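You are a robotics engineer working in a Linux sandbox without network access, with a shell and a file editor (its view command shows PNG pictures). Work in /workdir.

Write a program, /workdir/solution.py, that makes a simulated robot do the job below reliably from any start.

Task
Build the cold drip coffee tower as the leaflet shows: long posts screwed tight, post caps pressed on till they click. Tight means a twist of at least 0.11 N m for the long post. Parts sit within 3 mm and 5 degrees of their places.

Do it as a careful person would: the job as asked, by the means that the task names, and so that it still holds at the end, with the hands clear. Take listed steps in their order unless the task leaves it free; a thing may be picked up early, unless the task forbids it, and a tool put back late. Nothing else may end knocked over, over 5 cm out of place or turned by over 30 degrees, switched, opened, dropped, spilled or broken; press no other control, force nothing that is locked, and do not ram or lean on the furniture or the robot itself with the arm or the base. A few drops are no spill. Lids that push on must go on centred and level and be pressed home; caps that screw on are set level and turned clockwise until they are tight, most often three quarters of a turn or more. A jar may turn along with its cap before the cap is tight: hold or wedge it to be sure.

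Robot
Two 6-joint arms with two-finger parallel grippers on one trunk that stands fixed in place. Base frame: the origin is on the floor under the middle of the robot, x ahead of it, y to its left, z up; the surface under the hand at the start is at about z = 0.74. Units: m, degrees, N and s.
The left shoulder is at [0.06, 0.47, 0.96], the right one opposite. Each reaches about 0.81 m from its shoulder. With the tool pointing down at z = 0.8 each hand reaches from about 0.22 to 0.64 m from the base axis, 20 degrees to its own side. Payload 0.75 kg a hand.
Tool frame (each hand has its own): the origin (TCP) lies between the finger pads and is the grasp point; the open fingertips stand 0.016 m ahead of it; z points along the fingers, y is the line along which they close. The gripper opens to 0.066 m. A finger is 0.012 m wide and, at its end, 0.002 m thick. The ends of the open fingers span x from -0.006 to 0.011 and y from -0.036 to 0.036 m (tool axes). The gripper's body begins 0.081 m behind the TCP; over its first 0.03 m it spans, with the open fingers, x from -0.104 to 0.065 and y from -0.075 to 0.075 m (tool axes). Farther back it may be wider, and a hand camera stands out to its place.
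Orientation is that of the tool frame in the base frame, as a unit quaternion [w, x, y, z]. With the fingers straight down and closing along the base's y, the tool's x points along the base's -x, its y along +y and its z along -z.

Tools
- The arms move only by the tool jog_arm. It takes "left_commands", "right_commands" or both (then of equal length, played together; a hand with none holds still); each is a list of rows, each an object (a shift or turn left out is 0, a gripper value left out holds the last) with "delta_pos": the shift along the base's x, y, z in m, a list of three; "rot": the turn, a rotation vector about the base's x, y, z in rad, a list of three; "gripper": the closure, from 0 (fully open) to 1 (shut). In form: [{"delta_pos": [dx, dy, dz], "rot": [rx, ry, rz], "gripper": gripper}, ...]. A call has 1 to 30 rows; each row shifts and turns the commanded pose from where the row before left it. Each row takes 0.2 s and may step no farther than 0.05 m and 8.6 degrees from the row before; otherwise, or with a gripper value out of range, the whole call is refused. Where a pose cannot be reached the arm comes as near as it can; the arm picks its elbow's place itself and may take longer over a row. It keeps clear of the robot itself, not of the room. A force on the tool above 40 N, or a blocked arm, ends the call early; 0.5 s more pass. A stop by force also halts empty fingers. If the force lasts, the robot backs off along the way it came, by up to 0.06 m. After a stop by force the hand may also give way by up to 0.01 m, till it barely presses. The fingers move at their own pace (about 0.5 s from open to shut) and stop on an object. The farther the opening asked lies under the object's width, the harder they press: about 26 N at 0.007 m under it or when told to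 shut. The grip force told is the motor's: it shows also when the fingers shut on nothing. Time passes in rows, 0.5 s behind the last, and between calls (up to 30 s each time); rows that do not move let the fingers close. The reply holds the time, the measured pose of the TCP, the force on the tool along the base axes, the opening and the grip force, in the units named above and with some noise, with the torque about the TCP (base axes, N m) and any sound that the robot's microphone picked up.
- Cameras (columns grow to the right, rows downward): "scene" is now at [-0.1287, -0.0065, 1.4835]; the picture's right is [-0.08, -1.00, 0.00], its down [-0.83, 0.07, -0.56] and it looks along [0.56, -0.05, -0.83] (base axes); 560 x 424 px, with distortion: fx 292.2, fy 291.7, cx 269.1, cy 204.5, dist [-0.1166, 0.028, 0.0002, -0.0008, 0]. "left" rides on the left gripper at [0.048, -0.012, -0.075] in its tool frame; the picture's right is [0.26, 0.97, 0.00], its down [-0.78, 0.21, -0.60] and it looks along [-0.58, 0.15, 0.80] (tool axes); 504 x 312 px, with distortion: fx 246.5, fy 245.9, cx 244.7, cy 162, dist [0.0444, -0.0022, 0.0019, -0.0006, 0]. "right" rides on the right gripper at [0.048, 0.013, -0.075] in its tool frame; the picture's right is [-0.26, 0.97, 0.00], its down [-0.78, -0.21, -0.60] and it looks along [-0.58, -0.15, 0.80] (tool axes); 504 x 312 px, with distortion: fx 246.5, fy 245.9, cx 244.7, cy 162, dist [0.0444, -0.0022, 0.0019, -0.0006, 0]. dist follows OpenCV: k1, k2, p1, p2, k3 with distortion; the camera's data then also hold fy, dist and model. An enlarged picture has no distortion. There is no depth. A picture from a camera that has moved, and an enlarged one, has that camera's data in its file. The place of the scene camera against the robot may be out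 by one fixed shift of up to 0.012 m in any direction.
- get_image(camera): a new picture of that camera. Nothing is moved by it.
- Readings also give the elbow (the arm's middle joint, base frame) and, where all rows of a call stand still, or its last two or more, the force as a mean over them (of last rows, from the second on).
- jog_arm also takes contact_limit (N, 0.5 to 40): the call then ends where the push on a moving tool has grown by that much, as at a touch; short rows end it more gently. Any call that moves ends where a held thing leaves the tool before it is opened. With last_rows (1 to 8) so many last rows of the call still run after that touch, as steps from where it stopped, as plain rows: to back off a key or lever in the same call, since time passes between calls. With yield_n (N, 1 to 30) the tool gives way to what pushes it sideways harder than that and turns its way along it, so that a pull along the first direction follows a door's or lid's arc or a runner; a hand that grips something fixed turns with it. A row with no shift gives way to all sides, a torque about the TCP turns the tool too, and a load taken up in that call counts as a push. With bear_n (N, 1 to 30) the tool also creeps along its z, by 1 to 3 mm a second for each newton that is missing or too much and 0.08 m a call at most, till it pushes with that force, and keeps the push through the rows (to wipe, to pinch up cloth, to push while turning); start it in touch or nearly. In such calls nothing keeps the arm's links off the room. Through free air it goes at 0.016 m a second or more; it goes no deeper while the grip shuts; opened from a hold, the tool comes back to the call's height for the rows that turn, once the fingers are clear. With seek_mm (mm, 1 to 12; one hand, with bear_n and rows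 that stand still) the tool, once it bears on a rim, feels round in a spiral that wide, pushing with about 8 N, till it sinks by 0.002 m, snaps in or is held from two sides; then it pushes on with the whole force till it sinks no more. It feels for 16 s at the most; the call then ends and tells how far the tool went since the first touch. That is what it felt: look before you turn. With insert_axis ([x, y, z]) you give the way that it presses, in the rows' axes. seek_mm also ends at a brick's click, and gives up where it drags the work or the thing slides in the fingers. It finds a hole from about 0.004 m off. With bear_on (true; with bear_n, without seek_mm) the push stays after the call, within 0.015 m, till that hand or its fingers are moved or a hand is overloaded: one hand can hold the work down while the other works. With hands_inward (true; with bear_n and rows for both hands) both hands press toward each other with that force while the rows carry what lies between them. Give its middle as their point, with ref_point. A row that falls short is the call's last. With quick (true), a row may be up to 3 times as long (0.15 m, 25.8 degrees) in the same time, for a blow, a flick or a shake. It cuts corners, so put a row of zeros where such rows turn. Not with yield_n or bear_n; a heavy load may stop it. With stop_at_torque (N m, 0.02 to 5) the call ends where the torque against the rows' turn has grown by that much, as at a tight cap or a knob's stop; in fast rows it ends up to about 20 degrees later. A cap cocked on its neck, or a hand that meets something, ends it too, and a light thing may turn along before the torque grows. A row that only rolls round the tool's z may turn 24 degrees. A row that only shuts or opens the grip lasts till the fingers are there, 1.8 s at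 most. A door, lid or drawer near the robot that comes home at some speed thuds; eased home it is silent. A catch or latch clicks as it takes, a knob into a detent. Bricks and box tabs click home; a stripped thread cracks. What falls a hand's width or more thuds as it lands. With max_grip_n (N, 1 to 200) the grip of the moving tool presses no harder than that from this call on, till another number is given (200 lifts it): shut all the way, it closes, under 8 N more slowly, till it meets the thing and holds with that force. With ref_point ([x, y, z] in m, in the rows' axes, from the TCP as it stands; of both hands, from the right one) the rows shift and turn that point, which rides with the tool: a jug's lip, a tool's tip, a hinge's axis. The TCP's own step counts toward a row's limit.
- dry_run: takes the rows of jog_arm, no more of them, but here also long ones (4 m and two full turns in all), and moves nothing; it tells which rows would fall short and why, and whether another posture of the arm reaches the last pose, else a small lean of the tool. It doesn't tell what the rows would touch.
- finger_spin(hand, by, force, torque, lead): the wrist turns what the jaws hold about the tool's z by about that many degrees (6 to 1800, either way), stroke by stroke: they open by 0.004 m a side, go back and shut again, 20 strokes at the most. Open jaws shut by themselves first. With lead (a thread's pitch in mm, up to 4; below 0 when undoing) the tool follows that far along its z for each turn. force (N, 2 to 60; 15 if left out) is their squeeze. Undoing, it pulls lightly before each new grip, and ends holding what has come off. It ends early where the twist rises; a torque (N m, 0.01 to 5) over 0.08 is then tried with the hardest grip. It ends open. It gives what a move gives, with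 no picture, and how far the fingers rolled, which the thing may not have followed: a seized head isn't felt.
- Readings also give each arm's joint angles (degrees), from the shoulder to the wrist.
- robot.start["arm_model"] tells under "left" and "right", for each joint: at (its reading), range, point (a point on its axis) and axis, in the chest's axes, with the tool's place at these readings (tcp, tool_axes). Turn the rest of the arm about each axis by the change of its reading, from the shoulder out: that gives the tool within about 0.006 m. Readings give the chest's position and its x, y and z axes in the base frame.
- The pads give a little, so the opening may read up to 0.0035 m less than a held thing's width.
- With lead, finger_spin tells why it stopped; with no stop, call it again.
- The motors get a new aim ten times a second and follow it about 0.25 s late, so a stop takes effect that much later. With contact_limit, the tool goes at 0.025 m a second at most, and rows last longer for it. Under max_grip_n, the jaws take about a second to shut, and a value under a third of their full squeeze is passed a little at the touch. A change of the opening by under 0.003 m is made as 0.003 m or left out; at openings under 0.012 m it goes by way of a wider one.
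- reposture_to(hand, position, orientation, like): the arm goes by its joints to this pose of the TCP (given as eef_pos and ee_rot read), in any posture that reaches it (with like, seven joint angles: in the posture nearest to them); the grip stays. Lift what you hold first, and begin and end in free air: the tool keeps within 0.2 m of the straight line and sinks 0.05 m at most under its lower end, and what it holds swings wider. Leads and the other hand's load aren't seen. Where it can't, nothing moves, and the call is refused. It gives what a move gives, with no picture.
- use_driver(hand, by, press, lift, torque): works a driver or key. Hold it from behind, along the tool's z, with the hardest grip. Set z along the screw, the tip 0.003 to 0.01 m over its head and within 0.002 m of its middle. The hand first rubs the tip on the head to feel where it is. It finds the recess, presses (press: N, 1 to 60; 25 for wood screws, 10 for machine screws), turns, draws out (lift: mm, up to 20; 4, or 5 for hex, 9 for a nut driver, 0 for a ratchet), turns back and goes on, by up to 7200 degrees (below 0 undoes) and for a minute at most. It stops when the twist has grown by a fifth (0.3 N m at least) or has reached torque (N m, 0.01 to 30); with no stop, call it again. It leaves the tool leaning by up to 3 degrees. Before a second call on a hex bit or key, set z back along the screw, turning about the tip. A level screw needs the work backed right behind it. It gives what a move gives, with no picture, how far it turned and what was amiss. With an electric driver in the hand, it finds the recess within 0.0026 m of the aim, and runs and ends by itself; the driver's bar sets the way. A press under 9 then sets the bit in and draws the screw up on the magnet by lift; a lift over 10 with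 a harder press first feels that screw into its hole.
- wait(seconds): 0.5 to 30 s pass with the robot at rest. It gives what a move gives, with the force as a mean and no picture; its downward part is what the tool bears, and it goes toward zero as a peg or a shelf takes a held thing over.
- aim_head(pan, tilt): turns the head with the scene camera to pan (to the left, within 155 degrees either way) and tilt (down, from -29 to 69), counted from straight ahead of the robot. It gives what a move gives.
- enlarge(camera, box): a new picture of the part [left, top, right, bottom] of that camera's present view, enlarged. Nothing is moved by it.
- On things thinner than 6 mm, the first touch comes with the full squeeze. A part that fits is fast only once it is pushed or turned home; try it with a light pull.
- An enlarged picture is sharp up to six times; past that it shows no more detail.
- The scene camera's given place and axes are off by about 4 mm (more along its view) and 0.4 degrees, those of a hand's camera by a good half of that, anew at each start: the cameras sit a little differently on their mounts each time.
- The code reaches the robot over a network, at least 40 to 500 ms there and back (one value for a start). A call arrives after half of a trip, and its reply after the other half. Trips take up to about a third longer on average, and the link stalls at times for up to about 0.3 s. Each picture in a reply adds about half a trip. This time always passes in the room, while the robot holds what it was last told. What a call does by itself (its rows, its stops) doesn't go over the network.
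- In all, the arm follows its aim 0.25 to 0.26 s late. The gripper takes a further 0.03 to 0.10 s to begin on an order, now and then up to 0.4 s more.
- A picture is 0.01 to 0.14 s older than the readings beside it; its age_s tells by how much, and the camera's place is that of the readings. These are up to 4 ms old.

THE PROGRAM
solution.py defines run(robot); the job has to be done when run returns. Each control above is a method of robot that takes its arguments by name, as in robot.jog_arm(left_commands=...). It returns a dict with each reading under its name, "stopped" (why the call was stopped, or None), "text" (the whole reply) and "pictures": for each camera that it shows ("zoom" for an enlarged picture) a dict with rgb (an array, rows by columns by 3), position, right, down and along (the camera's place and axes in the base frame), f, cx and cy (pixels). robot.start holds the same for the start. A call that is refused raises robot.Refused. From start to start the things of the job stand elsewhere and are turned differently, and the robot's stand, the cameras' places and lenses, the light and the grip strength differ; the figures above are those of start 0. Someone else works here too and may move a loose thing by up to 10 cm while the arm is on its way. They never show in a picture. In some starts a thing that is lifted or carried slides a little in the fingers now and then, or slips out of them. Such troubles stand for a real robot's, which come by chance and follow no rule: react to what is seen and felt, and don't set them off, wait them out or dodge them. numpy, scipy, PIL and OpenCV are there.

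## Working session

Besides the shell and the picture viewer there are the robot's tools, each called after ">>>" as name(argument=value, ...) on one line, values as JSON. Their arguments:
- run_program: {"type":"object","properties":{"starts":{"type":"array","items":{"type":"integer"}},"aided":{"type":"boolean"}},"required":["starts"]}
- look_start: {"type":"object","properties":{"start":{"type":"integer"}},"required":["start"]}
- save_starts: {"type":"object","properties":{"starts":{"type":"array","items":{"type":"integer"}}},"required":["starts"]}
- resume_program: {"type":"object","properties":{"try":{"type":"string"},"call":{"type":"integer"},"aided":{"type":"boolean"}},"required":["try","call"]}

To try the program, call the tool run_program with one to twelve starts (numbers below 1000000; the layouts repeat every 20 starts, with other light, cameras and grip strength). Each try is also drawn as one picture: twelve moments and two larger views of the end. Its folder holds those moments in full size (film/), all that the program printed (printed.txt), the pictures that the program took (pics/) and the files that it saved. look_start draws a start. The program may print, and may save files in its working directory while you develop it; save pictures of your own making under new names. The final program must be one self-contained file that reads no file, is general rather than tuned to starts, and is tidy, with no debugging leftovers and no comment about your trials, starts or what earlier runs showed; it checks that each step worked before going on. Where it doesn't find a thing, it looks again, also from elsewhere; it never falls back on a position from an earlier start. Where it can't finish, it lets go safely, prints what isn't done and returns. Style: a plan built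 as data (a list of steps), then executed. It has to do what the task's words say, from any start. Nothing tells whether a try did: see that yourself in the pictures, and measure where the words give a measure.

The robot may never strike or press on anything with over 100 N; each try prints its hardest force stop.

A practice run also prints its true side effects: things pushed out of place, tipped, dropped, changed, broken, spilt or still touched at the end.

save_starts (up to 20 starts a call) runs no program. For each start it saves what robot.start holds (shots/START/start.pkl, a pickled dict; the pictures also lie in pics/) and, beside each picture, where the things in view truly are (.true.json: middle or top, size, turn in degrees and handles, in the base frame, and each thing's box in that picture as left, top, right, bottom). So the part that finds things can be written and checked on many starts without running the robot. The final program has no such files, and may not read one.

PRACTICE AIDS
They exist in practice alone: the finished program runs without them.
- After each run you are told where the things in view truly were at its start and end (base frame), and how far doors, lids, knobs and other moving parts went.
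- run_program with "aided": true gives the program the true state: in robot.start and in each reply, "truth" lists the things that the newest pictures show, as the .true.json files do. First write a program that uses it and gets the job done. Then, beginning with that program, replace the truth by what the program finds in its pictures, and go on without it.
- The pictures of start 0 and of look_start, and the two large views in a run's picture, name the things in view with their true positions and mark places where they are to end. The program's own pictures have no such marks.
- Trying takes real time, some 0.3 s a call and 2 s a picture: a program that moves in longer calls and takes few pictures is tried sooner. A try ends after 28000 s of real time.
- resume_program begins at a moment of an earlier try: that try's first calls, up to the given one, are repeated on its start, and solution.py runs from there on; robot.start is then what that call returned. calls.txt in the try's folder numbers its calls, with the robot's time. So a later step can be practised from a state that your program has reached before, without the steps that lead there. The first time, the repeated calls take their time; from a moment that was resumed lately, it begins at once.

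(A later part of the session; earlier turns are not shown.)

```bash
cd /workdir; cat src/d_vision.py
```

```text
# ---------------------------------------------------------------- fitting outlines to pictures

PICTURE_SIZE = {"scene": (560, 424), "left": (504, 312), "right": (504, 312)}
DIRECTIONS = 8
FEW, MANY = 14, 36


def camera_pose(data):
    u, _, v = np.linalg.svd(np.array([data["right"], data["down"], data["along"]]).T)
    m = pose(data["position"])
    m[:3, :3] = u @ v
    return m


class Picture:
    """A picture without distortion, with its camera's pose as the robot gave it."""

    def __init__(self, camera, rgb, given, focal, centre):
        self.camera, self.rgb, self.given, self.focal, self.centre = camera, rgb, given, focal, np.array(centre)
        self.smooth = cv2.GaussianBlur(rgb.astype(np.float32), (0, 0), 0.7)
        self.size = np.array(rgb.shape[1::-1])
        self.edge_maps = {}

    def pixels(self, points):
        return self.focal * points[..., :2] / np.maximum(points[..., 2:], 5 * MM) + self.centre

    def shows(self, pixels):
        return np.all((pixels > 2) & (pixels < self.size - 3), axis=-1)

    def sample(self, pixels):
        return cv2.remap(self.smooth, pixels.astype(np.float32), None, cv2.INTER_LINEAR,
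                         borderMode=cv2.BORDER_REPLICATE)

    def edges_near(self, pixels, normals, reach):
        """For each pixel, the offset along its normal to the likeliest edge, and that edge's clearness (0 to 1)."""
        step = max(0.5, reach / 12)
        offsets = np.arange(-reach - 2 * step, reach + 2.01 * step, step)
        line = pixels[:, None] + offsets[:, None] * normals[:, None]
        tangents = (normals @ [[0, 1], [-1, 0]])[:, None]
        profile = sum(self.sample(line + k * tangents) for k in (-2.4, -1.2, 0, 1.2, 2.4)) / 5
        level = np.sqrt(profile.mean(axis=(1, 2)) + 15)[:, None]
        slope = norm(profile[:, 2:] - profile[:, :-2]) / level / max(2 * step, 1) ** 0.5
        before, here, after, offsets = slope[:, :-2], slope[:, 1:-1], slope[:, 2:], offsets[2:-2]
        merit = np.where((here >= after) & (here > before),
                         np.minimum(here, 1.2) * np.exp(-0.5 * (offsets / (0.6 * reach)) ** 2), 0)
        best = np.arange(len(pixels)), merit.argmax(axis=1)
        a, b, c = before[best], here[best], after[best]
        found = offsets[best[1]] + step / 2 * np.clip((a - c) / np.minimum(a - 2 * b + c, -1e-6), -1, 1)
        return found, np.where(merit[best] > 0, np.clip((b - 0.12) / 0.35, 0, 1), 0)

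    def edge_map(self, shrink):
        """For each direction, how much more of an edge there is at each place of the shrunk picture than around it."""
        if shrink not in self.edge_maps:
            small = cv2.GaussianBlur(self.smooth, (0, 0), 0.4 * shrink)[::shrink, ::shrink]
            level = np.sqrt(cv2.blur(small.mean(axis=2), (7, 7)) + 15)
            gx, gy = cv2.Sobel(small, -1, 1, 0) / 8, cv2.Sobel(small, -1, 0, 1) / 8
            xx, xy, yy = (gx * gx).sum(axis=2), (gx * gy).sum(axis=2), (gy * gy).sum(axis=2)
            maps = []
            for a in np.arange(DIRECTIONS) * np.pi / DIRECTIONS:
                square = np.maximum(xx * np.cos(a) ** 2 + xy * np.sin(2 * a) + yy * np.sin(a) ** 2, 0)
                strength = np.minimum(np.sqrt(square) / level, 0.7) * (square / (xx + yy + 1e-3)) ** 2
                strength = strength.astype(np.float32)
                maps.append(cv2.GaussianBlur(strength, (0, 0), 1.0) - 0.7 * cv2.GaussianBlur(strength, (0, 0), 4))
            self.edge_maps[shrink] = np.array(maps)
        return self.edge_maps[shrink]

    def match(self, pixels, normals, shrink, maps=None):
        """How well each of a stack of outlines, all with these normals, lies on edges."""
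        maps = self.edge_map(shrink) if maps is None else maps
        directions = np.round(np.arctan2(normals[:, 1], normals[:, 0]) / np.pi * DIRECTIONS).astype(int) % DIRECTIONS
        x, y = np.moveaxis(np.clip(pixels / shrink + 0.5, 0, np.array(maps.shape[:0:-1]) - 1).astype(int), -1, 0)
        return (maps[directions, y, x] * self.shows(pixels)).mean(axis=-1)


@dataclass
class Outline:
    """The visible edge points of a shape, their pixels and normals, and how a twist moves them along the normals."""
    points: np.ndarray
    pixels: np.ndarray
    normals: np.ndarray
    slope: np.ndarray


@dataclass
class Fit:
    """A shape's pose in a camera's frame. support is the share of its visible outline that lies on edges."""
    where: np.ndarray
    information: np.ndarray
    pull: np.ndarray
    support: float
    count: int
    surprise: float
    slope: np.ndarray = None
    noise: np.ndarray = None
    moved: bool = False

    @property
    def good(self):
        return self.support > 0.6 + 3 / self.count and self.surprise < (5.5 if self.count >= MANY else 3.5)

    @property
    def bad(self):
        return self.count >= MANY and self.support < 0.6 - 5 / self.count

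    def evidence(self, cov):
        """The log likelihood of the fit, up to a constant, if the pose was as unsure as cov says."""
        widening = np.eye(6) + self.information @ cov
        return (self.pull @ cov @ np.linalg.solve(widening, self.pull) - np.linalg.slogdet(widening)[1]) / 2


def visible_outline(picture, shape, where, blockers=()):
    eye = inverse(where)[:3, 3]
    points, tangents = shape.outline(eye)
    seen = apply(where, points)
    keep = (seen[:, 2] > 15 * MM) & picture.shows(picture.pixels(seen)) & ~shape.hides(points, eye)
    for other, into_other in blockers:
        keep[keep] = ~other.hides(apply(into_other, seen[keep]), into_other[:3, 3], grown=1.0)
    points, seen = points[keep], seen[keep]
    pixels = picture.pixels(seen)
    along = picture.pixels(seen + 1e-4 * tangents[keep] @ where[:3, :3].T) - pixels
    normals = along @ [[0, 1], [-1, 0]] / (norm(along)[:, None] + 1e-12)
    push = np.c_[normals, -(normals * seen[:, :2]).sum(axis=1) / seen[:, 2]] * picture.focal / seen[:, 2:]
    push = push @ where[:3, :3]
    return Outline(points, pixels, normals, np.c_[np.cross(points, push), push])


def grid_search(picture, outline, centre, cov):
    """Tries a grid of the poses that cov allows around the centre. Gives the best few and the step in pixels."""
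    root = np.linalg.cholesky(cov)
    _, sizes, axes = np.linalg.svd(outline.slope @ root / np.sqrt(len(outline.slope)), full_matrices=False)
    step = 1.0
    while np.prod(2 * np.floor(3.3 * sizes / step) + 1) > 12000:
        step *= 1.15
    cells = np.stack(np.meshgrid(*[np.arange(-n, n + 1) for n in np.floor(3.3 * sizes / step)]), -1).reshape(-1, 6)
    sigmas = cells * step / (sizes + 1e-9)
    cells, sigmas = cells[norm(sigmas) < 3.6], sigmas[norm(sigmas) < 3.6]
    twists = sigmas @ axes @ root.T
    few = slice(None, None, 1 + len(outline.points) // 90)
    moved = outline.points[few] @ Rotation.from_rotvec(twists[:, :3]).as_matrix().transpose(0, 2, 1)
    pixels = picture.pixels(apply(centre, moved + twists[:, None, 3:]))
    shrink = int(np.clip(0.6 * step + 0.3, 1, 12))
    score = picture.match(pixels, outline.normals[few], shrink) * np.exp(-0.03 * norm(sigmas) ** 2)
    best = []
    while len(best) < 4 and score.max() > -1:
        best.append(centre @ from_twist(twists[score.argmax()]))
        score[norm(cells - cells[score.argmax()]) < 1.8] = -1
    return best, step


def refine(picture, shape, expected, prior, blockers, start, reach):
    """Gauss-Newton steps from a first pose, looking for edges ever nearer to the outline."""
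    twist = to_twist(inverse(expected) @ start)
    for _ in range(10):
        outline = visible_outline(picture, shape, expected @ from_twist(twist), blockers)
        count, slope = len(outline.points), outline.slope
        if count < FEW:
            return None
        tolerance = np.hypot(0.9, 0.25 * MM * np.median(norm(slope[:, 3:])))
        reach = max(reach, 2 * tolerance)
        offsets, clear = picture.edges_near(outline.pixels, outline.normals, reach)
        weights = clear / (1 + (offsets / (0.3 * reach)) ** 2) / (0.45 * tolerance) ** 2 * min(1, 50 / count)
        information = slope.T @ (slope * weights[:, None])
        pull = information @ twist + slope.T @ (weights * offsets)
        change = np.linalg.solve(prior + information, pull) - twist
        twist = twist + change
        if reach <= 2.1 * tolerance and abs(slope @ change).max() < 0.15 * tolerance:
            break
        reach *= 0.7
    support = np.mean(np.minimum(2 * clear, 1) * (abs(offsets - slope @ change) < tolerance))
    return Fit(expected @ from_twist(twist), information, pull, support, count, np.sqrt(twist @ prior @ twist))


def fit_outline(picture, shape, expected, cov, blockers=()):
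    """Fits the shape near its expected pose, which is as unsure as cov says. None if too little of it shows."""
    outline = visible_outline(picture, shape, expected, blockers)
    if len(outline.points) < FEW:
        return None
    doubt = np.sqrt(np.percentile(((outline.slope @ cov) * outline.slope).sum(axis=1), 80))
    prior, centre = np.linalg.inv(cov), expected
    best = refine(picture, shape, expected, prior, blockers, expected, min(3 * doubt, 6))
    for narrowing in (0, 2.5, 6) if doubt > 2 else ():
        nearby = np.linalg.inv(prior + outline.slope.T @ outline.slope / len(outline.slope) * (narrowing / doubt) ** 2)
        starts, step = grid_search(picture, outline, centre, nearby)
        fits = [refine(picture, shape, expected, prior, blockers, start, min(2 + 2 * step, 14)) for start in starts]
        best = max(filter(None, [best, *fits]), default=None,
                   key=lambda fit: (fit.support - 0.4) * fit.count ** 0.25 - 0.006 * fit.surprise ** 2)
        if best is None or not 0.4 < best.support < 0.86:
            break
        centre, outline = best.where, visible_outline(picture, shape, best.where, blockers)
    return best


def fit_noise(shape, where):
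    """The error that a fit keeps however many edge points it has; it is largest along the line of sight.

    The things that are no part of the tower are modelled only roughly."""
    sight = inverse(where)[:3, 3] - shape.middle
    noise = spread(np.degrees(0.15 * MM / shape.size), 0.08)
    noise[3:, 3:] += np.outer(sight, sight) * (0.12 * MM / shape.size) ** 2
    noise += spread(0.7, 5) * (shape.tint is None)
    to_foot = adjoint(pose(shape.middle))
    return to_foot @ noise @ to_foot.T


def robot_blocks(world, camera):
    """The blocks of the robot that a camera may see, with their poses."""
    blocks = [(TRUNK_BLOCK, np.eye(4))]
    for side in SIDES:
        hand = world.where(side)
        gap = world.gap[side] + (5 if world.held_by(side) else 1) * MM
        blocks += [(block, hand @ where) for block, where in finger_blocks(gap)]
        if side != camera:
            shoulder, elbow, wrist = links(side, world.joints[side])
            blocks += [(block, hand) for block in BODY_BLOCKS]
            blocks += [(LINK_BLOCK, frame_along(shoulder, elbow)), (LINK_BLOCK, frame_along(elbow, wrist))]
    return blocks


def blockers_among(solids, camera, shape, where):
    """The solids that may stand between the camera and the shape, each with the camera's pose in its frame."""
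    eye = camera[:3, 3]
    sight = apply(where, shape.middle) - eye
    found = []
    for solid, place in solids:
        offset = apply(place, solid.middle) - eye
        if norm(offset - sight * np.clip(offset @ sight / (sight @ sight), 0, 1)) < shape.size + solid.size:
            found.append((solid, inverse(place) @ camera))
    return found


def slack_of(world, camera, part, subject):
    """How far a part may have been nudged, or have slid in the fingers, since it was seen.

    What a hand's camera shows beside its subject serves as a landmark and gets no slack."""
    if part.carrier in SIDES:
        return grip_spread(part, (2, 6, 2), (4, 0.8, 6))
    if part.carrier is not world.table or (camera in SIDES and part is not subject):
        return np.zeros((6, 6))
    if tilt(part.local) < 2 * DEG or part.kind == "leaflet":
        return level_spread(part.shape, part.local, (0, 0, 3), (5, 5, 0))
    return level_spread(part.shape, part.local, (1.5, 1.5, 4 if tilt(part.local) < 0.3 else 10), (6, 6, 1))


def fit_part(world, picture, part, slack=0):
    """Fits a part where it is expected, give or take the slack. None if too little of it shows."""
    camera = world.camera(picture)
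    expected, slope = world.relative(part, camera)
    middle = apply(expected, part.shape.middle)
    scale = picture.focal / max(middle[2], 0.02)
    beyond = (abs(picture.pixels(middle) - picture.size / 2) - picture.size / 2).max()
    if middle[2] < 0 or beyond > 2 * scale * part.shape.size or (scale * MM < 1.1 and part.shape.tint):
        return None
    solids = robot_blocks(world, picture.camera) + [(other.shape, world.where(other)) for other in world.parts
                                                    if other is not part and other.kind not in ("mat", "peg")]
    blockers = blockers_among(solids, camera[0], part.shape, camera[0] @ expected)
    noise = fit_noise(part.shape, expected)
    cov = slope @ world.cov @ slope.T + noise
    fit = fit_outline(picture, part.shape, expected, cov + slack, blockers)
    if fit:
        fit.slope, fit.noise = slope, noise
        fit.moved = (fit.good and fit.count >= MANY and fit.support > 0.75
                     and fit.evidence(cov + slack) > fit.evidence(cov) + 2)
        if not fit.moved:
            twist = to_twist(inverse(expected) @ fit.where)
            weight = np.linalg.solve(np.eye(6) + fit.information @ cov, fit.information)
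            fit.surprise = np.sqrt(abs(twist @ weight @ twist))
        trace("fit", picture, part, fit, blockers, fit.moved)
    return fit


def observe(world, picture, parts, subject=None, fresh=False):
    """Learns from each of the parts whose outline fits the picture well. Gives {part: fit} for all that should show.

    With fresh, the parts have only just been seen and get no slack."""
    fits, into_camera = {}, inverse(world.camera(picture)[0])

    def rank(part):
        points = apply(into_camera @ world.where(part), part.shape.edge_points)
        return part.carrier in SIDES, -part.shape.size * picture.shows(picture.pixels(points)).mean() ** 2

    for part in sorted(parts, key=rank):
        slack = 0 if fresh else slack_of(world, picture.camera, part, subject)
        fit = fit_part(world, picture, part, slack)
        if fit:
            fits[part] = fit
            if fit.moved:
                world.loosen(part, slack)
            if fit.good:
                world.learn(fit.slope, fit.information, fit.pull, fit.noise)
    return fits
```

```bash
cd /workdir; cat src/e_search.py; cat dev/t29.py
```

```text
# ---------------------------------------------------------------- finding parts

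MAT_AREA = np.array([[x, y, 0.008] for x in (-0.52, 0.52) for y in (-0.19, 0.29)])
MAT_SPOTS = np.array([[x, y, 0.008] for x in np.linspace(-0.35, 0.35, 29) for y in np.linspace(-0.12, 0.12, 11)])
LEAFLET_LEAN = 62.5 * DEG
ATTITUDES = ("standing", "lying", "leaning")
LIKELY_PLACES = 4000
TINT_BELOW, TINT_ABOVE = np.array([1.2, 0.17, 0.3]), np.array([0.6, 0.17, 0.3])
TABLE_FRONT = -0.16


def floor_under(world, points, kinds=("mat",)):
    """The height of the table, or of the highest board of these kinds, under each point."""
    height = np.full(points.shape[:-1], TABLE_TOP + world.table.local[2, 3])
    for board in world.parts:
        if board.kind in kinds and board.carrier not in SIDES:
            where, (length, width, _, top) = world.where(board), np.array(board.shape.slab) * MM
            over = np.all(abs((points - where[:3, 3])[..., :2] @ where[:2, :2]) < [length, width], axis=-1)
            height[over] = np.maximum(height[over], where[2, 3] + top)
    return height


def on_floor(shape, turn):
    """The pose of a shape that is turned like this, with its middle over the origin and its lowest point at z = 0."""
    return shifted(turn, -np.r_[apply(turn, shape.middle)[:2], apply(turn, shape.skin())[:, 2].min()])


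def fallen_poses(shape):
    """The ways other than upright in which a round part can lie."""
    if shape.slab:
        return []
    profile = np.array([[sign * r, z] for _, _, r, *ends in shape.tubes for z in ends for sign in (1, -1)])
    hull, weight_at, poses = ConvexHull(profile), np.array([0, 0.45 * shape.height]), []
    for (a, b), (outward, upward, _) in zip(profile[hull.simplices], hull.equations):
        share = (weight_at - a) @ (b - a) / ((b - a) @ (b - a))
        if outward > -1e-6 and upward > -0.999 and 0 < share < 1 and norm(b - a) > norm(weight_at - a) / 3:
            poses.append(on_floor(shape, about(1, np.arctan2(outward, -upward))))
    return poses


def resting_poses(shape, attitude, step):
    """The poses, over the origin, in which to look for a part that stands, lies or leans on something."""
    if attitude == "standing":
        rests = [np.eye(4)]
    elif attitude == "lying":
        rests = fallen_poses(shape)
    else:
        pitches = (-32, -18, -8, 8, 18, 32) if shape.slab else (18, 40, 60, 75, 110, 125)
        rests = [on_floor(shape, about(1, pitch * DEG)) for pitch in pitches]
    turns = np.arange(0, np.pi if shape.slab else 2 * np.pi, 1.4 * step / shape.size)
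    return [about(2, a) @ rest for rest in rests for a in (turns if shape.slab or abs(rest[2, 2]) < 0.999 else [0])]


def cocked_poses(shape, seat):
    """The poses in which a part may have stuck on its way into a seat."""
    return [shifted(seat, UP * rise) @ pose(shape.middle, lean * about(2, a)[:3, 0]) @ pose(-shape.middle)
            for rise, lean in ((6 * MM, 10 * DEG), (14 * MM, 24 * DEG)) for a in np.arange(8) * np.pi / 4]


def unexplained_edges(world, picture, camera, shrink):
    """The picture's edge maps without the outlines of the known parts and the drawings on the leaflet."""
    maps = picture.edge_map(shrink)
    explained = np.zeros(maps.shape[1:], np.uint8)
    for part in world.parts:
        where = inverse(camera) @ world.where(part)
        outline = visible_outline(picture, part.shape, where)
        dashes = outline.normals @ [[0, 1], [-1, 0]] * 0.035 * part.shape.size * picture.focal
        dashes /= apply(where, outline.points)[:, 2:]
        ends = np.stack([outline.pixels - dashes, outline.pixels + dashes], axis=1)
        cv2.polylines(explained, list((ends / shrink + 0.5).astype(np.int32)), False, 1, 3)
        if part.kind == "leaflet":
            rim = apply(where, np.maximum(part.shape.edge_points * 1.02, [-1, -0.125, 0]))
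            cv2.fillConvexPoly(explained, cv2.convexHull((picture.pixels(rim) / shrink).astype(np.int32)), 1)
    return np.where(explained, np.minimum(maps, 0.02), maps)


def alike(shape, a, b, distance):
    """Whether two poses of a shape are within this distance and point much the same way."""
    along = abs(a[:3, 0] @ b[:3, 0]) if shape.slab else 1
    return norm(apply(a - b, shape.middle)) < distance and min(along, a[:3, 2] @ b[:3, 2]) > 0.94


def likely_poses(world, picture, shape, attitude, corners):
    """Tries the part's outline all over the area between the corners. Gives the best poses and the grid's step."""
    camera = world.camera(picture)[0]
    step = 2 * MM + 0.07 * np.sqrt(shape.radius * shape.size)
    low, high = corners.min(axis=0), corners.max(axis=0)
    places = np.stack(np.meshgrid(*[np.arange(low[k], high[k], step) for k in (0, 1)], [0.0]), -1).reshape(-1, 3)
    places[:, 2] = floor_under(world, places, ("mat",) if attitude == "leaning" else ("mat", "base", "shelf"))
    seen = apply(inverse(camera), places)
    on_table = apply(inverse(world.where(world.of_kind("mat")[0])), places)[:, 1] > TABLE_FRONT
    shown = on_table & (seen[:, 2] > 0.05) & picture.shows(picture.pixels(seen))
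    places, seen = places[shown], seen[shown]
    if not len(places):
        return [], step
    shrink = int(np.clip(0.6 * step * picture.focal / np.median(seen[:, 2]), 1, 12) + 0.5)
    maps = unexplained_edges(world, picture, camera, shrink)
    if attitude != "standing":
        busy = cv2.GaussianBlur(np.maximum(maps.max(axis=0) - 0.03, 0), (0, 0), 0.7 * shape.size / step)
        x, y = (picture.pixels(seen) / shrink).astype(int).T
        busiest = np.argsort(-busy[y, x])[:LIKELY_PLACES]
        places, seen = places[busiest], seen[busiest]
    cells = np.unique(np.floor(seen[:, :2] / seen[:, 2:] / 0.22), axis=0, return_inverse=True)[1].ravel()
    trials = []
    for rest in resting_poses(shape, attitude, step):
        for cell in range(cells.max() + 1):
            members = np.flatnonzero(cells == cell)
            where = inverse(camera) @ shifted(rest, places[members].mean(axis=0))
            outline = visible_outline(picture, shape, where)
            if len(outline.points) >= FEW:
                spacing = 0.13 * shape.size * picture.focal / max(where[2, 3], 0.05)
                few = np.unique(outline.pixels // spacing @ [1, 1000], return_index=True)[1]
                points = seen[members, None] + apply(rest, outline.points[few]) @ camera[:3, :3]
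                score = picture.match(picture.pixels(points), outline.normals[few], shrink, maps) * len(few) ** 0.5
                trials += [(score[k], shifted(rest, places[members[k]])) for k in np.argsort(-score)[:12]]
    trials.sort(key=lambda trial: -trial[0])
    solids = [(part.shape, inverse(world.where(part))) for part in world.parts if part.kind not in ("mat", "peg")]
    best = []
    for _, where in trials[:2000]:
        middle = apply(where, shape.middle[None])
        near = [other for other in best if norm(apply(other, shape.middle) - middle[0]) < 1.5 * shape.size]
        if len(near) == 6 or any(alike(shape, where, other, 3 * step) for other in near):
            continue
        if (all(solid.distance(apply(into, middle))[0] > 5 * MM for solid, into in solids)
                and has_its_tint(world, picture, shape, inverse(camera) @ where, 1.5)):
            best.append(where)
            if len(best) == 14:
                break
    return best, step


def has_its_tint(world, picture, shape, where, leniency=1.0):
    """Whether a part at this pose in the camera's frame has its colour against the mat's. It may be in shadow."""
    mat, camera = world.of_kind("mat")[0], world.camera(picture)[0]
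    colours = []
    for points in (apply(where, shape.middle + 0.6 * (shape.skin() - shape.middle)),
                   apply(inverse(camera) @ world.where(mat), MAT_SPOTS)):
        pixels = picture.pixels(points)
        pixels = pixels[picture.shows(pixels) & (points[:, 2] > 0.02)]
        if len(pixels) < 12:
            return True
        colours.append(np.median(picture.sample(pixels[None])[0], axis=0) + 5)
    red, green, blue = np.log(colours[0] / colours[1])
    off = (np.array([(red + green + blue) / 3, red - green, blue - green]) - shape.tint) / leniency
    return np.all((-TINT_BELOW < off) & (off < TINT_ABOVE))


def plausible(world, picture, part, fit, least_share):
    """Whether enough of the fitted part shows, and it has the right colour and stands clear of the known ones."""
    eye = inverse(fit.where)[:3, 3]
    whole = np.sum(~part.shape.hides(part.shape.outline(eye)[0], eye))
    if fit.support < 0.72 or fit.count < max(24, least_share * whole * (0.5 if fit.support > 0.92 else 1)):
        return False
    points = apply(world.camera(picture)[0] @ fit.where, part.shape.skin())
    clear = all(np.mean(other.shape.distance(apply(inverse(world.where(other)), points)) < -2.5 * MM) < 0.3
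                for other in world.parts if other is not part and other.kind not in ("mat", "peg"))
    trace("tint", part.kind, None, clear, fit.support, fit.count)
    return clear and has_its_tint(world, picture, part.shape, fit.where)


def settled(world, part, where, step, attitude):
    """A guess (pose, covariance) for a part that rests near this pose. Across the edge of the mat it may lean."""
    if attitude == "leaning":
        return where, level_spread(part.shape, where, 7, 1.3 * step / MM)
    points, middle = apply(where, part.shape.skin()), apply(where, part.shape.middle)
    uneven = np.ptp(floor_under(world, middle + 1.2 * (points - middle))) > 2 * MM and part.kind != "base"
    if uneven:
        x, y, _ = (points - middle).T
        heights = points[:, 2] - floor_under(world, points)
        roll, pitch, rise = linprog([0, 0, 1], -np.c_[y, -x, np.ones(len(x))], heights,
                                    bounds=[(-0.25, 0.25), (-0.25, 0.25), (None, None)]).x
        where = pose(middle + UP * rise, [roll, pitch, 0]) @ pose(-middle) @ where
    upright = tilt(where) < 0.3
    lean = 4 if uneven or not upright else 0.3
    turn = 0.1 if upright and not part.shape.slab else np.degrees(step / part.shape.size)
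    return where, level_spread(part.shape, where, (lean, lean, turn), (step / MM, step / MM, 3 if uneven else 0.6))


def merit(world, pictures, part, guess, least_share):
    """How well a guess for a part fits the pictures; 0 unless the first shows it there and no other denies it."""
    world.restart(part, *guess)
    first = fit_part(world, pictures[0], part)
    if not (first and first.good and plausible(world, pictures[0], part, first, least_share)):
        return 0
    world.learn(first.slope, first.information, first.pull, first.noise)
    fits = [first, *filter(None, (fit_part(world, picture, part) for picture in pictures[1:]))]
    return 0 if any(fit.bad for fit in fits) else sum((fit.support - 0.5) * fit.count ** 0.5 for fit in fits)


def find(world, pictures, part, corners, attitudes=ATTITUDES[:1], hints=()):
    """Looks for a part at the hinted poses and in the area between the corners, and learns its pose if it is there."""
    part.found = False
    guesses = [((where, level_spread(part.shape, where, 2, (1.5, 1.5, 4))), 0.2) for where in hints]
    for attitude in attitudes:
        poses, step = likely_poses(world, pictures[0], part.shape, attitude, corners)
        poses = [where if where[:3, 0] @ part.local[:3, 0] > 0 else where @ about(2, np.pi) for where in poses]
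        if attitude == "leaning":
            poses += [where for hint in hints for where in cocked_poses(part.shape, hint)]
        guesses += [(settled(world, part, where, step, attitude), 0.5) for where in poses]
    merits = []
    for guess in guesses:
        with world.supposing():
            merits.append(merit(world, pictures, part, *guess))
    if max(merits, default=0) > 0:
        world.restart(part, *guesses[np.argmax(merits)][0])
        for picture in pictures:
            observe(world, picture, [part], fresh=True)
    return part.found


def find_board(world, picture, part):
    """Finds the mat as a grey field, or the leaflet as a white one, that does not go on beyond its rim."""
    red, green, blue = np.moveaxis(picture.smooth + 5, -1, 0)
    warmth = np.log(red / blue)
    half = np.array([*part.shape.slab[:2], np.inf]) * MM
    if part.kind == "mat":
        shade = green / np.median(green[warmth > np.percentile(warmth, 85)])
        field = np.clip(2 - warmth / 0.14, 0, 1) * np.clip(shade / 0.12 - 3.3, 0, 1) * (shade < 1.3)
        rest, distances = np.eye(4), np.arange(0.28, 0.6, 0.008)
    else:
        field = np.clip(blue / np.percentile(blue, 98) / 0.2 - 3.3, 0, 1)
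        rest, distances = about(0, LEAFLET_LEAN) @ pose([0, half[1], 0]), np.arange(0.45, 0.85, 0.008)
    rim = part.shape.edge_points[:len(part.shape.edge_points) // 2:2]
    bands = np.vstack([rim * (1 + offset * MM / half) for offset in (-30, -8, 8, 20)])
    into_camera = inverse(world.camera(picture)[0])
    places = np.array([[x, y, TABLE_TOP] for x in distances for y in np.arange(-0.4, 0.4, 0.008)])
    best = -np.inf, None
    for turn in np.arange(-116, -63, 2) * DEG:
        pixels = picture.pixels(apply(into_camera, places[:, None] + apply(about(2, turn) @ rest, bands)))
        values = cv2.remap(field.astype(np.float32), pixels.astype(np.float32), None, cv2.INTER_LINEAR)
        inner, outer = values.reshape(len(places), 2, -1).mean(axis=2).T
        contrast = np.where(inner > 0.4, inner - 3 * outer, -np.inf)
        if contrast.max() > best[0]:
            best = contrast.max(), pose(places[contrast.argmax()], UP * turn) @ rest
    trace("board", part.kind, best[0], field)
    if best[1] is not None:
        lean = 0.1 if part.kind == "mat" else 1
        world.restart(part, best[1], level_spread(part.shape, best[1], (lean, lean, 1.5), (6, 6, 0.3)))
        observe(world, picture, [part])
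exec(open('/workdir/dev/ck.py').read())
cap=SHAPES['cap']; rows=[]
a=np.arange(16)*np.pi/8
def disc(rs,z): return MM*np.array([[r*np.cos(t),r*np.sin(t),z] for r in rs for t in a])
FLIP=pose(UP*15*MM)@about(0,np.pi)
for run in sys.argv[2:]:
    d=load(run)
    for r in d['rec']:
        caps=[f for f in r['fits'] if f[0]>=0 and r['parts'][f[0]][0]=='cap' and f[4]]
        if not caps: continue
        try: pic=picture_of(d,r) if r['focal']!=1400 else Picture('scene',cv2.imread('/workdir/runs/%s/ov/%03d_raw.png'%(run,r['call']))[:,:,::-1].astype(np.float32),r['given'],r['focal'],r['centre'])
        except Exception as e: continue
        for k,where,sup,cnt,good in caps:
            eye=inverse(where)[:3,3]; c=(eye/norm(eye))[2]; z=15 if c>0 else 0
            pi,po=[pic.pixels(apply(where,disc(rs,z))) for rs in ((1.5,3,4,4.7),(7,8,9))]
            if not pic.shows(po).all(): continue
            vi,vo=[pic.sample(p[None])[0].mean(axis=1) for p in (pi,po)]
            scale=pic.focal/where[2,3]*MM
            cov=spread(3,1.5); f0=fit_outline(pic,cap,where,cov); f1=fit_outline(pic,cap,where@FLIP,cov)
            rows.append(dict(run=run,call=r['call'],cam=r['camera'],c=c,scale=scale,sup=sup,cnt=cnt,vi=vi,vo=vo,held=r['parts'][k][2],s0=f0.support if f0 else 0,s1=f1.support if f1 else 0,z=r['parts'][k][1][2,3],up=r['parts'][k][1][2,2]))
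pickle.dump(rows,open(sys.argv[1],'wb')); print(len(rows))
```

```bash
cd /workdir; cat src/h_skills.py
```

```text
# ---------------------------------------------------------------- skills

TIGHT = 0.125
GENTLE_PUSH = 3.0


def nearest_arm(point):
    return min(SIDES, key=lambda side: norm(point - SHOULDER[side]))


def aim_camera(rig, side, point, lean, roll):
    """Brings the hand to where its camera sees the point above the fingertips. False if there is no room."""
    heading = np.arctan2(*(point - SHOULDER[side])[1::-1])
    tool = tool_at(np.zeros(3), heading, lean * DEG) @ about(2, roll * DEG)
    tool = shifted(tool, point - apply(tool @ rig.mount[side], np.array([0, -0.1, 0.24])))
    if strain(side, tool) > 6 or Obstacles(rig.world).room_for(tool[None], hand_points(FULL_OPENING))[0] < 0.025:
        return False
    rig.park(OTHER[side])
    rig.travel(side, tool)
    return True


def calibrate(rig, side, base):
    """Looks at the parts from several sides, which shows the errors of the arm and of its camera."""
    world = rig.world
    large = [part for part in world.parts if part.shape.tint and part.shape.size > 0.035]
    large.sort(key=lambda part: norm(world.where(part)[:3, 3] - world.where(base)[:3, 3]))
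    for lean, roll in ((10, 0), (30, 0), (15, 70), (30, 160), (15, -70), (-10, 0)):
        for part in large:
            if aim_camera(rig, side, apply(world.where(part), part.shape.middle), lean, roll):
                rig.sees(side, part, border=45)
                break


def sweep(rig, lost, overview, hints):
    """Looks for lost parts with the hands' cameras, all over the mat and around it."""
    world = rig.world
    mat = world.where(world.of_kind("mat")[0])
    for point in apply(mat, np.array([[x, y, 0.008] for x in (0, 0.2, -0.2, 0.42, -0.42) for y in (0.12, -0.07)])):
        side = nearest_arm(point)
        for views in (((30, 160), (30, -160), (40, 90), (40, -90)), ((20, 80), (20, -80), (10, 0))):
            if all(part.found for part in lost):
                return
            if any(aim_camera(rig, side, point, *view) for view in views):
                picture = rig.take(side, rig.plain_pixels(side, point[None])[0], 1.45)
                observe(world, picture, [part for part in world.parts if part.shape.tint])
                for attitude, part in product(ATTITUDES, lost):
                    if not part.found:
                        find(world, [picture, overview], part, apply(mat, MAT_AREA), [attitude], hints(part))
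                trace("look", rig, picture, lost)
                break


def examine(rig, part, overview):
    """Looks at a fallen part from a second side, as one picture may leave in doubt which way it points.

    It counts as lost if view after view does not show it."""
    world, guess, misses = rig.world, rig.world.where(part), 0
    point = apply(guess, part.shape.middle)
    side = nearest_arm(point)
    for view in ((10, 0), (10, 80), (10, -80), (25, 0), (25, 160), (25, -160), (40, 90), (40, -90)):
        if aim_camera(rig, side, point, *view):
            picture = rig.close_up(side, [part], 80)
            observe(world, picture, [other for other in world.parts if other.shape.tint and other is not part])
            if find(world, [picture, overview], part, point + [[-0.02], [0.02]], ATTITUDES, [guess]):
                trace("look", rig, picture, [part])
                trace("EXAMINED", True, truth_of(rig, part), apply(world.where(part), part.shape.middle) / MM, world.where(part)[:3, 2])
                return
            trace("look", rig, picture, [part])
            trace("EXAMINED", False)
            part.found, misses = True, misses + 1
    part.found = misses < 4


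def holds(rig, side, part):
    return -5 < rig.world.gap[side] / MM - part.shape.grip[1] < 2.5


def close_on(rig, side, part):
    rig.set_fingers(side, 0)
    if not holds(rig, side, part):
        raise Setback(f"the fingers did not close on the {part.kind}")


def reach_for(rig, side, part, grasp):
    """Brings the open fingers round the part, checking on the way that it is still there."""
    world = rig.world
    planned, back = world.where(part), stand_off(part.shape)

    def tool(distance):
        return world.where(part) @ grasp @ pose(-UP * distance)

    def check(seen):
        if not seen or norm((world.where(part) - planned)[:3, 3]) > 0.018:
            raise Setback(f"the {part.kind} is not where it was")

    rig.park(OTHER[side])
    rig.travel(side, tool(back))
    rig.set_fingers(side, opening_for(part.shape))
    check(rig.sees(side, part))
    rig.slide(side, tool(back - 10 * MM))
    rig.slide(side, tool(7 * MM))
    check(rig.sees(side, part) is not False)
    rig.slide(side, tool(0), step=2 * MM)


def pick_up(rig, side, part, grasp):
    world = rig.world
    reach_for(rig, side, part, grasp)
    rig.home_in(side, world.where(part) @ grasp, sideways=0.8 * MM, upright=1.2 * MM, tries=2)
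    close_on(rig, side, part)
    world.hand_over(part, side)
    world.loosen(part, grip_spread(part, (1, 0.3, 1), (0.3, 1, 0.3)))
    rig.sees(side, part)
    hand = world.where(side)
    rig.slide(side, shifted(hand, UP * 14 * MM), step=3 * MM)
    rig.slide(side, shifted(hand, UP * LIFT))
    check_hold(rig, side, part)


def check_hold(rig, side, part, supports=()):
    """Makes sure that the part is still in the hand, and finds how it sits there."""
    if not holds(rig, side, part):
        raise Setback(f"the {part.kind} has slipped out")
    if not rig.sees(side, part, supports):
        rig.world.loosen(part, grip_spread(part, (2.5, 10, 2.5), (4, 1, 6)))
        if not rig.sees(side, part, supports):
            raise Setback(f"the {part.kind} does not show in the hand")


def wiggle(rig, side, tool, radius):
    """Pushes the held part gently down and feels around a tool pose in a spiral, by the waist and the wrist."""
    q = rig.angles(side, tool)
    moves = levers(side, q, rig.world.held_by(side).local[:3, 3])
    q = q + moves @ (-UP * GENTLE_PUSH) / STIFFNESS
    path = []
    for k in range(1, 25):
        offset = radius * min(0.25 + k / 20, 1) * np.array([np.cos(k * np.pi / 4), np.sin(k * np.pi / 4)])
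        path.append(q.copy())
        path[-1][[0, 4]] += np.linalg.lstsq(moves[[0, 4], :2].T, offset, rcond=0.2)[0]
    rig.follow(side, path + [q], free=False)


def lower_into(rig, side, part, seat, depth, supports):
    """Lowers the held part until it will settle in its seat. seat() is its pose there, depth how far it goes in."""
    world = rig.world

    def tool(height):
        return shifted(seat(), UP * height) @ inverse(part.local)

    def height():
        return (world.where(part) - seat())[2, 3]

    def sinks_to(stage):
        rig.slide(side, tool(stage), step=2 * MM, free=False)
        trace("stage", round(stage / MM), to_twist(inverse(seat()) @ world.where(part)) / U)
        enough = min(stage + 8 * MM, depth - 3 * MM) if stage > 0 else 1.8 * MM
        for radius in (2.5 * MM, 4.5 * MM):
            if height() > enough:
                wiggle(rig, side, tool(height()), radius)
                trace("wiggled", to_twist(inverse(seat()) @ world.where(part)) / U)
                enough = depth - 3 * MM if stage > 0 else 2.5 * MM
        return height() < enough

    rig.travel(side, tool(depth + 20 * MM))
    check_hold(rig, side, part, supports)
    for _ in range(3):
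        rig.slide(side, tool(depth + 9 * MM), step=3 * MM)
        check_hold(rig, side, part, supports)
        for above in (6, 3):
            rig.slide(side, tool(depth + above * MM), step=2 * MM)
        rig.home_in(side, tool(depth + 2.5 * MM), part.local[:3, 3], upright=2.5 * MM, tries=3)
        trace("aligned", to_twist(inverse(seat()) @ world.where(part)) / U)
        down = all(map(sinks_to, [depth - sunk for sunk in (8 * MM, 20 * MM, 40 * MM) if sunk < depth] + [-5 * MM]))
        world.jostle()
        if down:
            relax(rig, side)
            rig.sees(side, part, supports)
            trace("down", to_twist(inverse(seat()) @ world.where(part)) / U)
            if height() < 2.5 * MM + depth / 6 and norm((world.where(part) - seat())[:2, 3]) < 13 * MM:
                return
        rig.slide(side, shifted(world.where(side), UP * (depth + 6 * MM - height())), step=3 * MM)
    raise Setback(f"the {part.kind} does not go into its place")


def set_down(rig, side, part, where):
    """Puts the held part on the mat and takes the hand away."""
    world = rig.world

    def tool(height):
        return shifted(where, UP * height) @ inverse(part.local)

    rig.travel(side, tool(LIFT))
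    rig.sees(side, part)
    rig.slide(side, tool(8 * MM), step=5 * MM)
    rig.slide(side, tool(-3 * MM), step=2 * MM, free=False)
    if (world.where(part) - where)[2, 3] > 3 * MM:
        raise Setback(f"the {part.kind} does not come down on the mat")
    relax(rig, side)
    world.hand_over(part, world.table)
    world.loosen(part, level_spread(part.shape, where, 1.5, (1.2, 1.2, 2.2)))
    world.tie(part, None, where, level_spread(part.shape, where, (0.5, 0.5, 90), (90, 90, 0.7)))
    let_go(rig, side, part)
    rig.sees(side, part)


def relax(rig, side):
    """Takes the push off the arm, all but a trace, so that it stays where it is when the fingers open."""
    q = joints_for(side, rig.world.reading[side])
    rig.ways[side] = np.clip(-3 * levers(side, q, np.zeros(3))[:, 2], -0.3, 0.3)
    rig.send(side, [rig.command(side, q)])


def release(rig, side, part):
    relax(rig, side)
    rig.set_fingers(side, opening_for(part.shape))
    rig.rest_aim(side)


def back_off(rig, side, distance):
    rig.slide(side, forward(side, within_reach(side, rig.world.where(side) @ pose(-UP * distance)))[0])


def let_go(rig, side, part):
    release(rig, side, part)
    back_off(rig, side, stand_off(part.shape))


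def grasp_among(world, side, part, shape, where, leans):
    """The best grasp, in the part's frame, on a piece of it that has this shape and pose."""
    obstacles = Obstacles(world, [part])
    cost, tool = min((best_stance(obstacles, side, shape, where, grasp_pose(shape, lean), 0) for lean in leans),
                     key=lambda stance: stance[0])
    if cost == np.inf:
        raise Setback(f"the {part.kind} cannot be reached")
    return inverse(world.where(part)) @ tool


def drag(rig, side, base, handle, grasp, shift):
    """Draws the base along the mat by a stud or a post."""
    world = rig.world
    reach_for(rig, side, handle, grasp)
    rig.home_in(side, world.where(handle) @ grasp, sideways=0.8 * MM, upright=1.2 * MM, tries=2)
    close_on(rig, side, handle)
    start, way, moved = world.where(side), shift / norm(shift), np.zeros(3)
    world.loosen(base, level_spread(base.shape, base.local, (0, 0, 6), (10, 10, 0)))
    for ahead in np.arange(8 * MM, norm(shift) + 35 * MM, 8 * MM):
        if moved @ way > norm(shift) - 3 * MM or ahead - moved @ way > 35 * MM:
            break
        rig.slide(side, shifted(start, way * ahead), step=2 * MM, free=False)
        base.local = shifted(base.local, -moved)
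        moved = (world.where(side) - start)[:3, 3] * [1, 1, 0]
        base.local = shifted(base.local, moved)
        trace("drag", ahead / MM, moved / MM, rig.reply[side + "_wrist_force"], world.gap[side])
    let_go(rig, side, handle)


def screw_in(rig, post, base):
    """Turns the post with the wrist, stroke by stroke, until its thread holds more than the torque asked for."""
    world = rig.world
    side = nearest_arm(world.where(post)[:3, 3])
    grasp = grasp_among(world, side, post, post.shape, world.where(post), LEANS[:4])
    reach_for(rig, side, post, grasp)

    def upright():
        on_axis = pose(apply(world.where(post), UP * 0.062)) @ about(1, np.pi)
        return on_axis @ about(2, rotation_vector(inverse(on_axis) @ world.where(side))[2])

    def mean_twist(step):
        felt = []
        for _ in range(5):
            rig.roll(side, joints_for(side, rig.aim[side])[5] + step, 8 * DEG)
            felt.append(rig.twist_felt(side))
        trace("felt", np.round(felt, 2))
        return np.mean(felt[1:])

    rig.slide(side, upright())
    first_roll, friction, tight = world.joints[side][5], None, False
    for _ in range(8):
        rig.roll(side, -166 * DEG, 23 * DEG)
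        friction = mean_twist(1.2 * DEG) if friction is None else friction
        if not rig.sees(side, post, [base]):
            raise Setback("the post is out of sight")
        trace("stroke", to_twist(inverse(upright()) @ world.where(side)) / U, to_twist(post.local)[3:] / MM, norm((world.where(post)[:3, 3] - SHOULDER[side])[:2]))
        rig.home_in(side, upright(), sideways=0.6 * MM, upright=3 * MM, tries=3)
        close_on(rig, side, post)
        rig.push(side, -UP * GENTLE_PUSH)
        if rig.roll(side, 135 * DEG, 11 * DEG, stop_at_torque=0.1):
            rig.push(side, -UP * GENTLE_PUSH)
            tight = mean_twist(6 * DEG) - friction > TIGHT
        release(rig, side, post)
        world.loosen(post, spread((0.3, 0.3, 0), (0.2, 0.2, 1)))
        if tight:
            break
    rig.roll(side, first_roll, 23 * DEG)
    rig.slide(side, world.where(post) @ grasp)
    back_off(rig, side, stand_off(post.shape))
    rig.sees(side, post, [base])
    if not tight:
        raise Setback("the post does not get tight")


def press_on(rig, part, base, forces):
    """Presses on the top of a part with shut fingers, harder and harder, and stops at a click."""
    world = rig.world
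    obstacles, points = Obstacles(world, [part]), hand_points(0)

    def tip(lean):
        return np.array([6 * MM * np.sign(lean), 0, 16 * MM])

    def tool(heading, lean, height):
        above_top = apply(world.where(part), UP * (part.shape.height * MM + height))
        return tool_at(above_top, heading, lean) @ pose(-tip(lean))

    options = []
    for side, heading, lean in product(SIDES, HEADINGS, LEANS[:6]):
        tools = np.array([tool(heading, lean, height) for height in (0, 0.03)])
        cost = strain(side, tools).mean() + (lean / (20 * DEG)) ** 2
        if cost < np.inf and obstacles.room_for(tools, points).min() > 8 * MM:
            options.append((cost, side, heading, lean))
    if not options:
        raise Setback(f"the {part.kind} cannot be reached for pressing")
    _, side, heading, lean = min(options)
    rig.park(OTHER[side])
    rig.travel(side, tool(heading, lean, 0.03))
    if rig.sees(side, part, [base]) is False:
        raise Setback(f"the {part.kind} is not where it was")
    rig.set_fingers(side, 0)
    for height in (0.012, 0.005):
        rig.slide(side, tool(heading, lean, height), step=3 * MM)
    rig.home_in(side, tool(heading, lean, 0.003), tip(lean), sideways=0.8 * MM, upright=2.5 * MM, tries=3)
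    clicks = rig.clicks
    rig.slide(side, tool(heading, lean, -0.002), step=2 * MM, free=False)
    way, steering = tool(heading, lean / 2, 0)[:3, 2], np.zeros(3)
    for force in forces:
        stopped = rig.push(side, way * force + steering, tip(lean), rows=3)
        off = apply(world.where(side), tip(lean)) - apply(tool(heading, lean, 0), tip(lean))
        steering = np.clip(steering - 0.8 * off * [1, 1, 0] / MM, -5, 5)
        trace("press", force, round(lean / DEG), (apply(world.where(side), tip(lean)) - apply(world.where(part), UP * part.shape.height * MM)) / MM, rig.reply[side + "_wrist_force"], truth_of(rig, part))
        if stopped or rig.clicks > clicks or norm(off[:2]) > 4 * MM:
            break
    rig.push(side, np.zeros(3), tip(lean), rows=4)
    rig.slide(side, shifted(world.where(side), UP * 0.03), step=5 * MM)
    rig.set_fingers(side, opening_for(part.shape))
    world.loosen(part, spread(1, (0.5, 0.5, 3)))
    world.jostle()
    rig.sees(side, part, [base, part.carrier])
```

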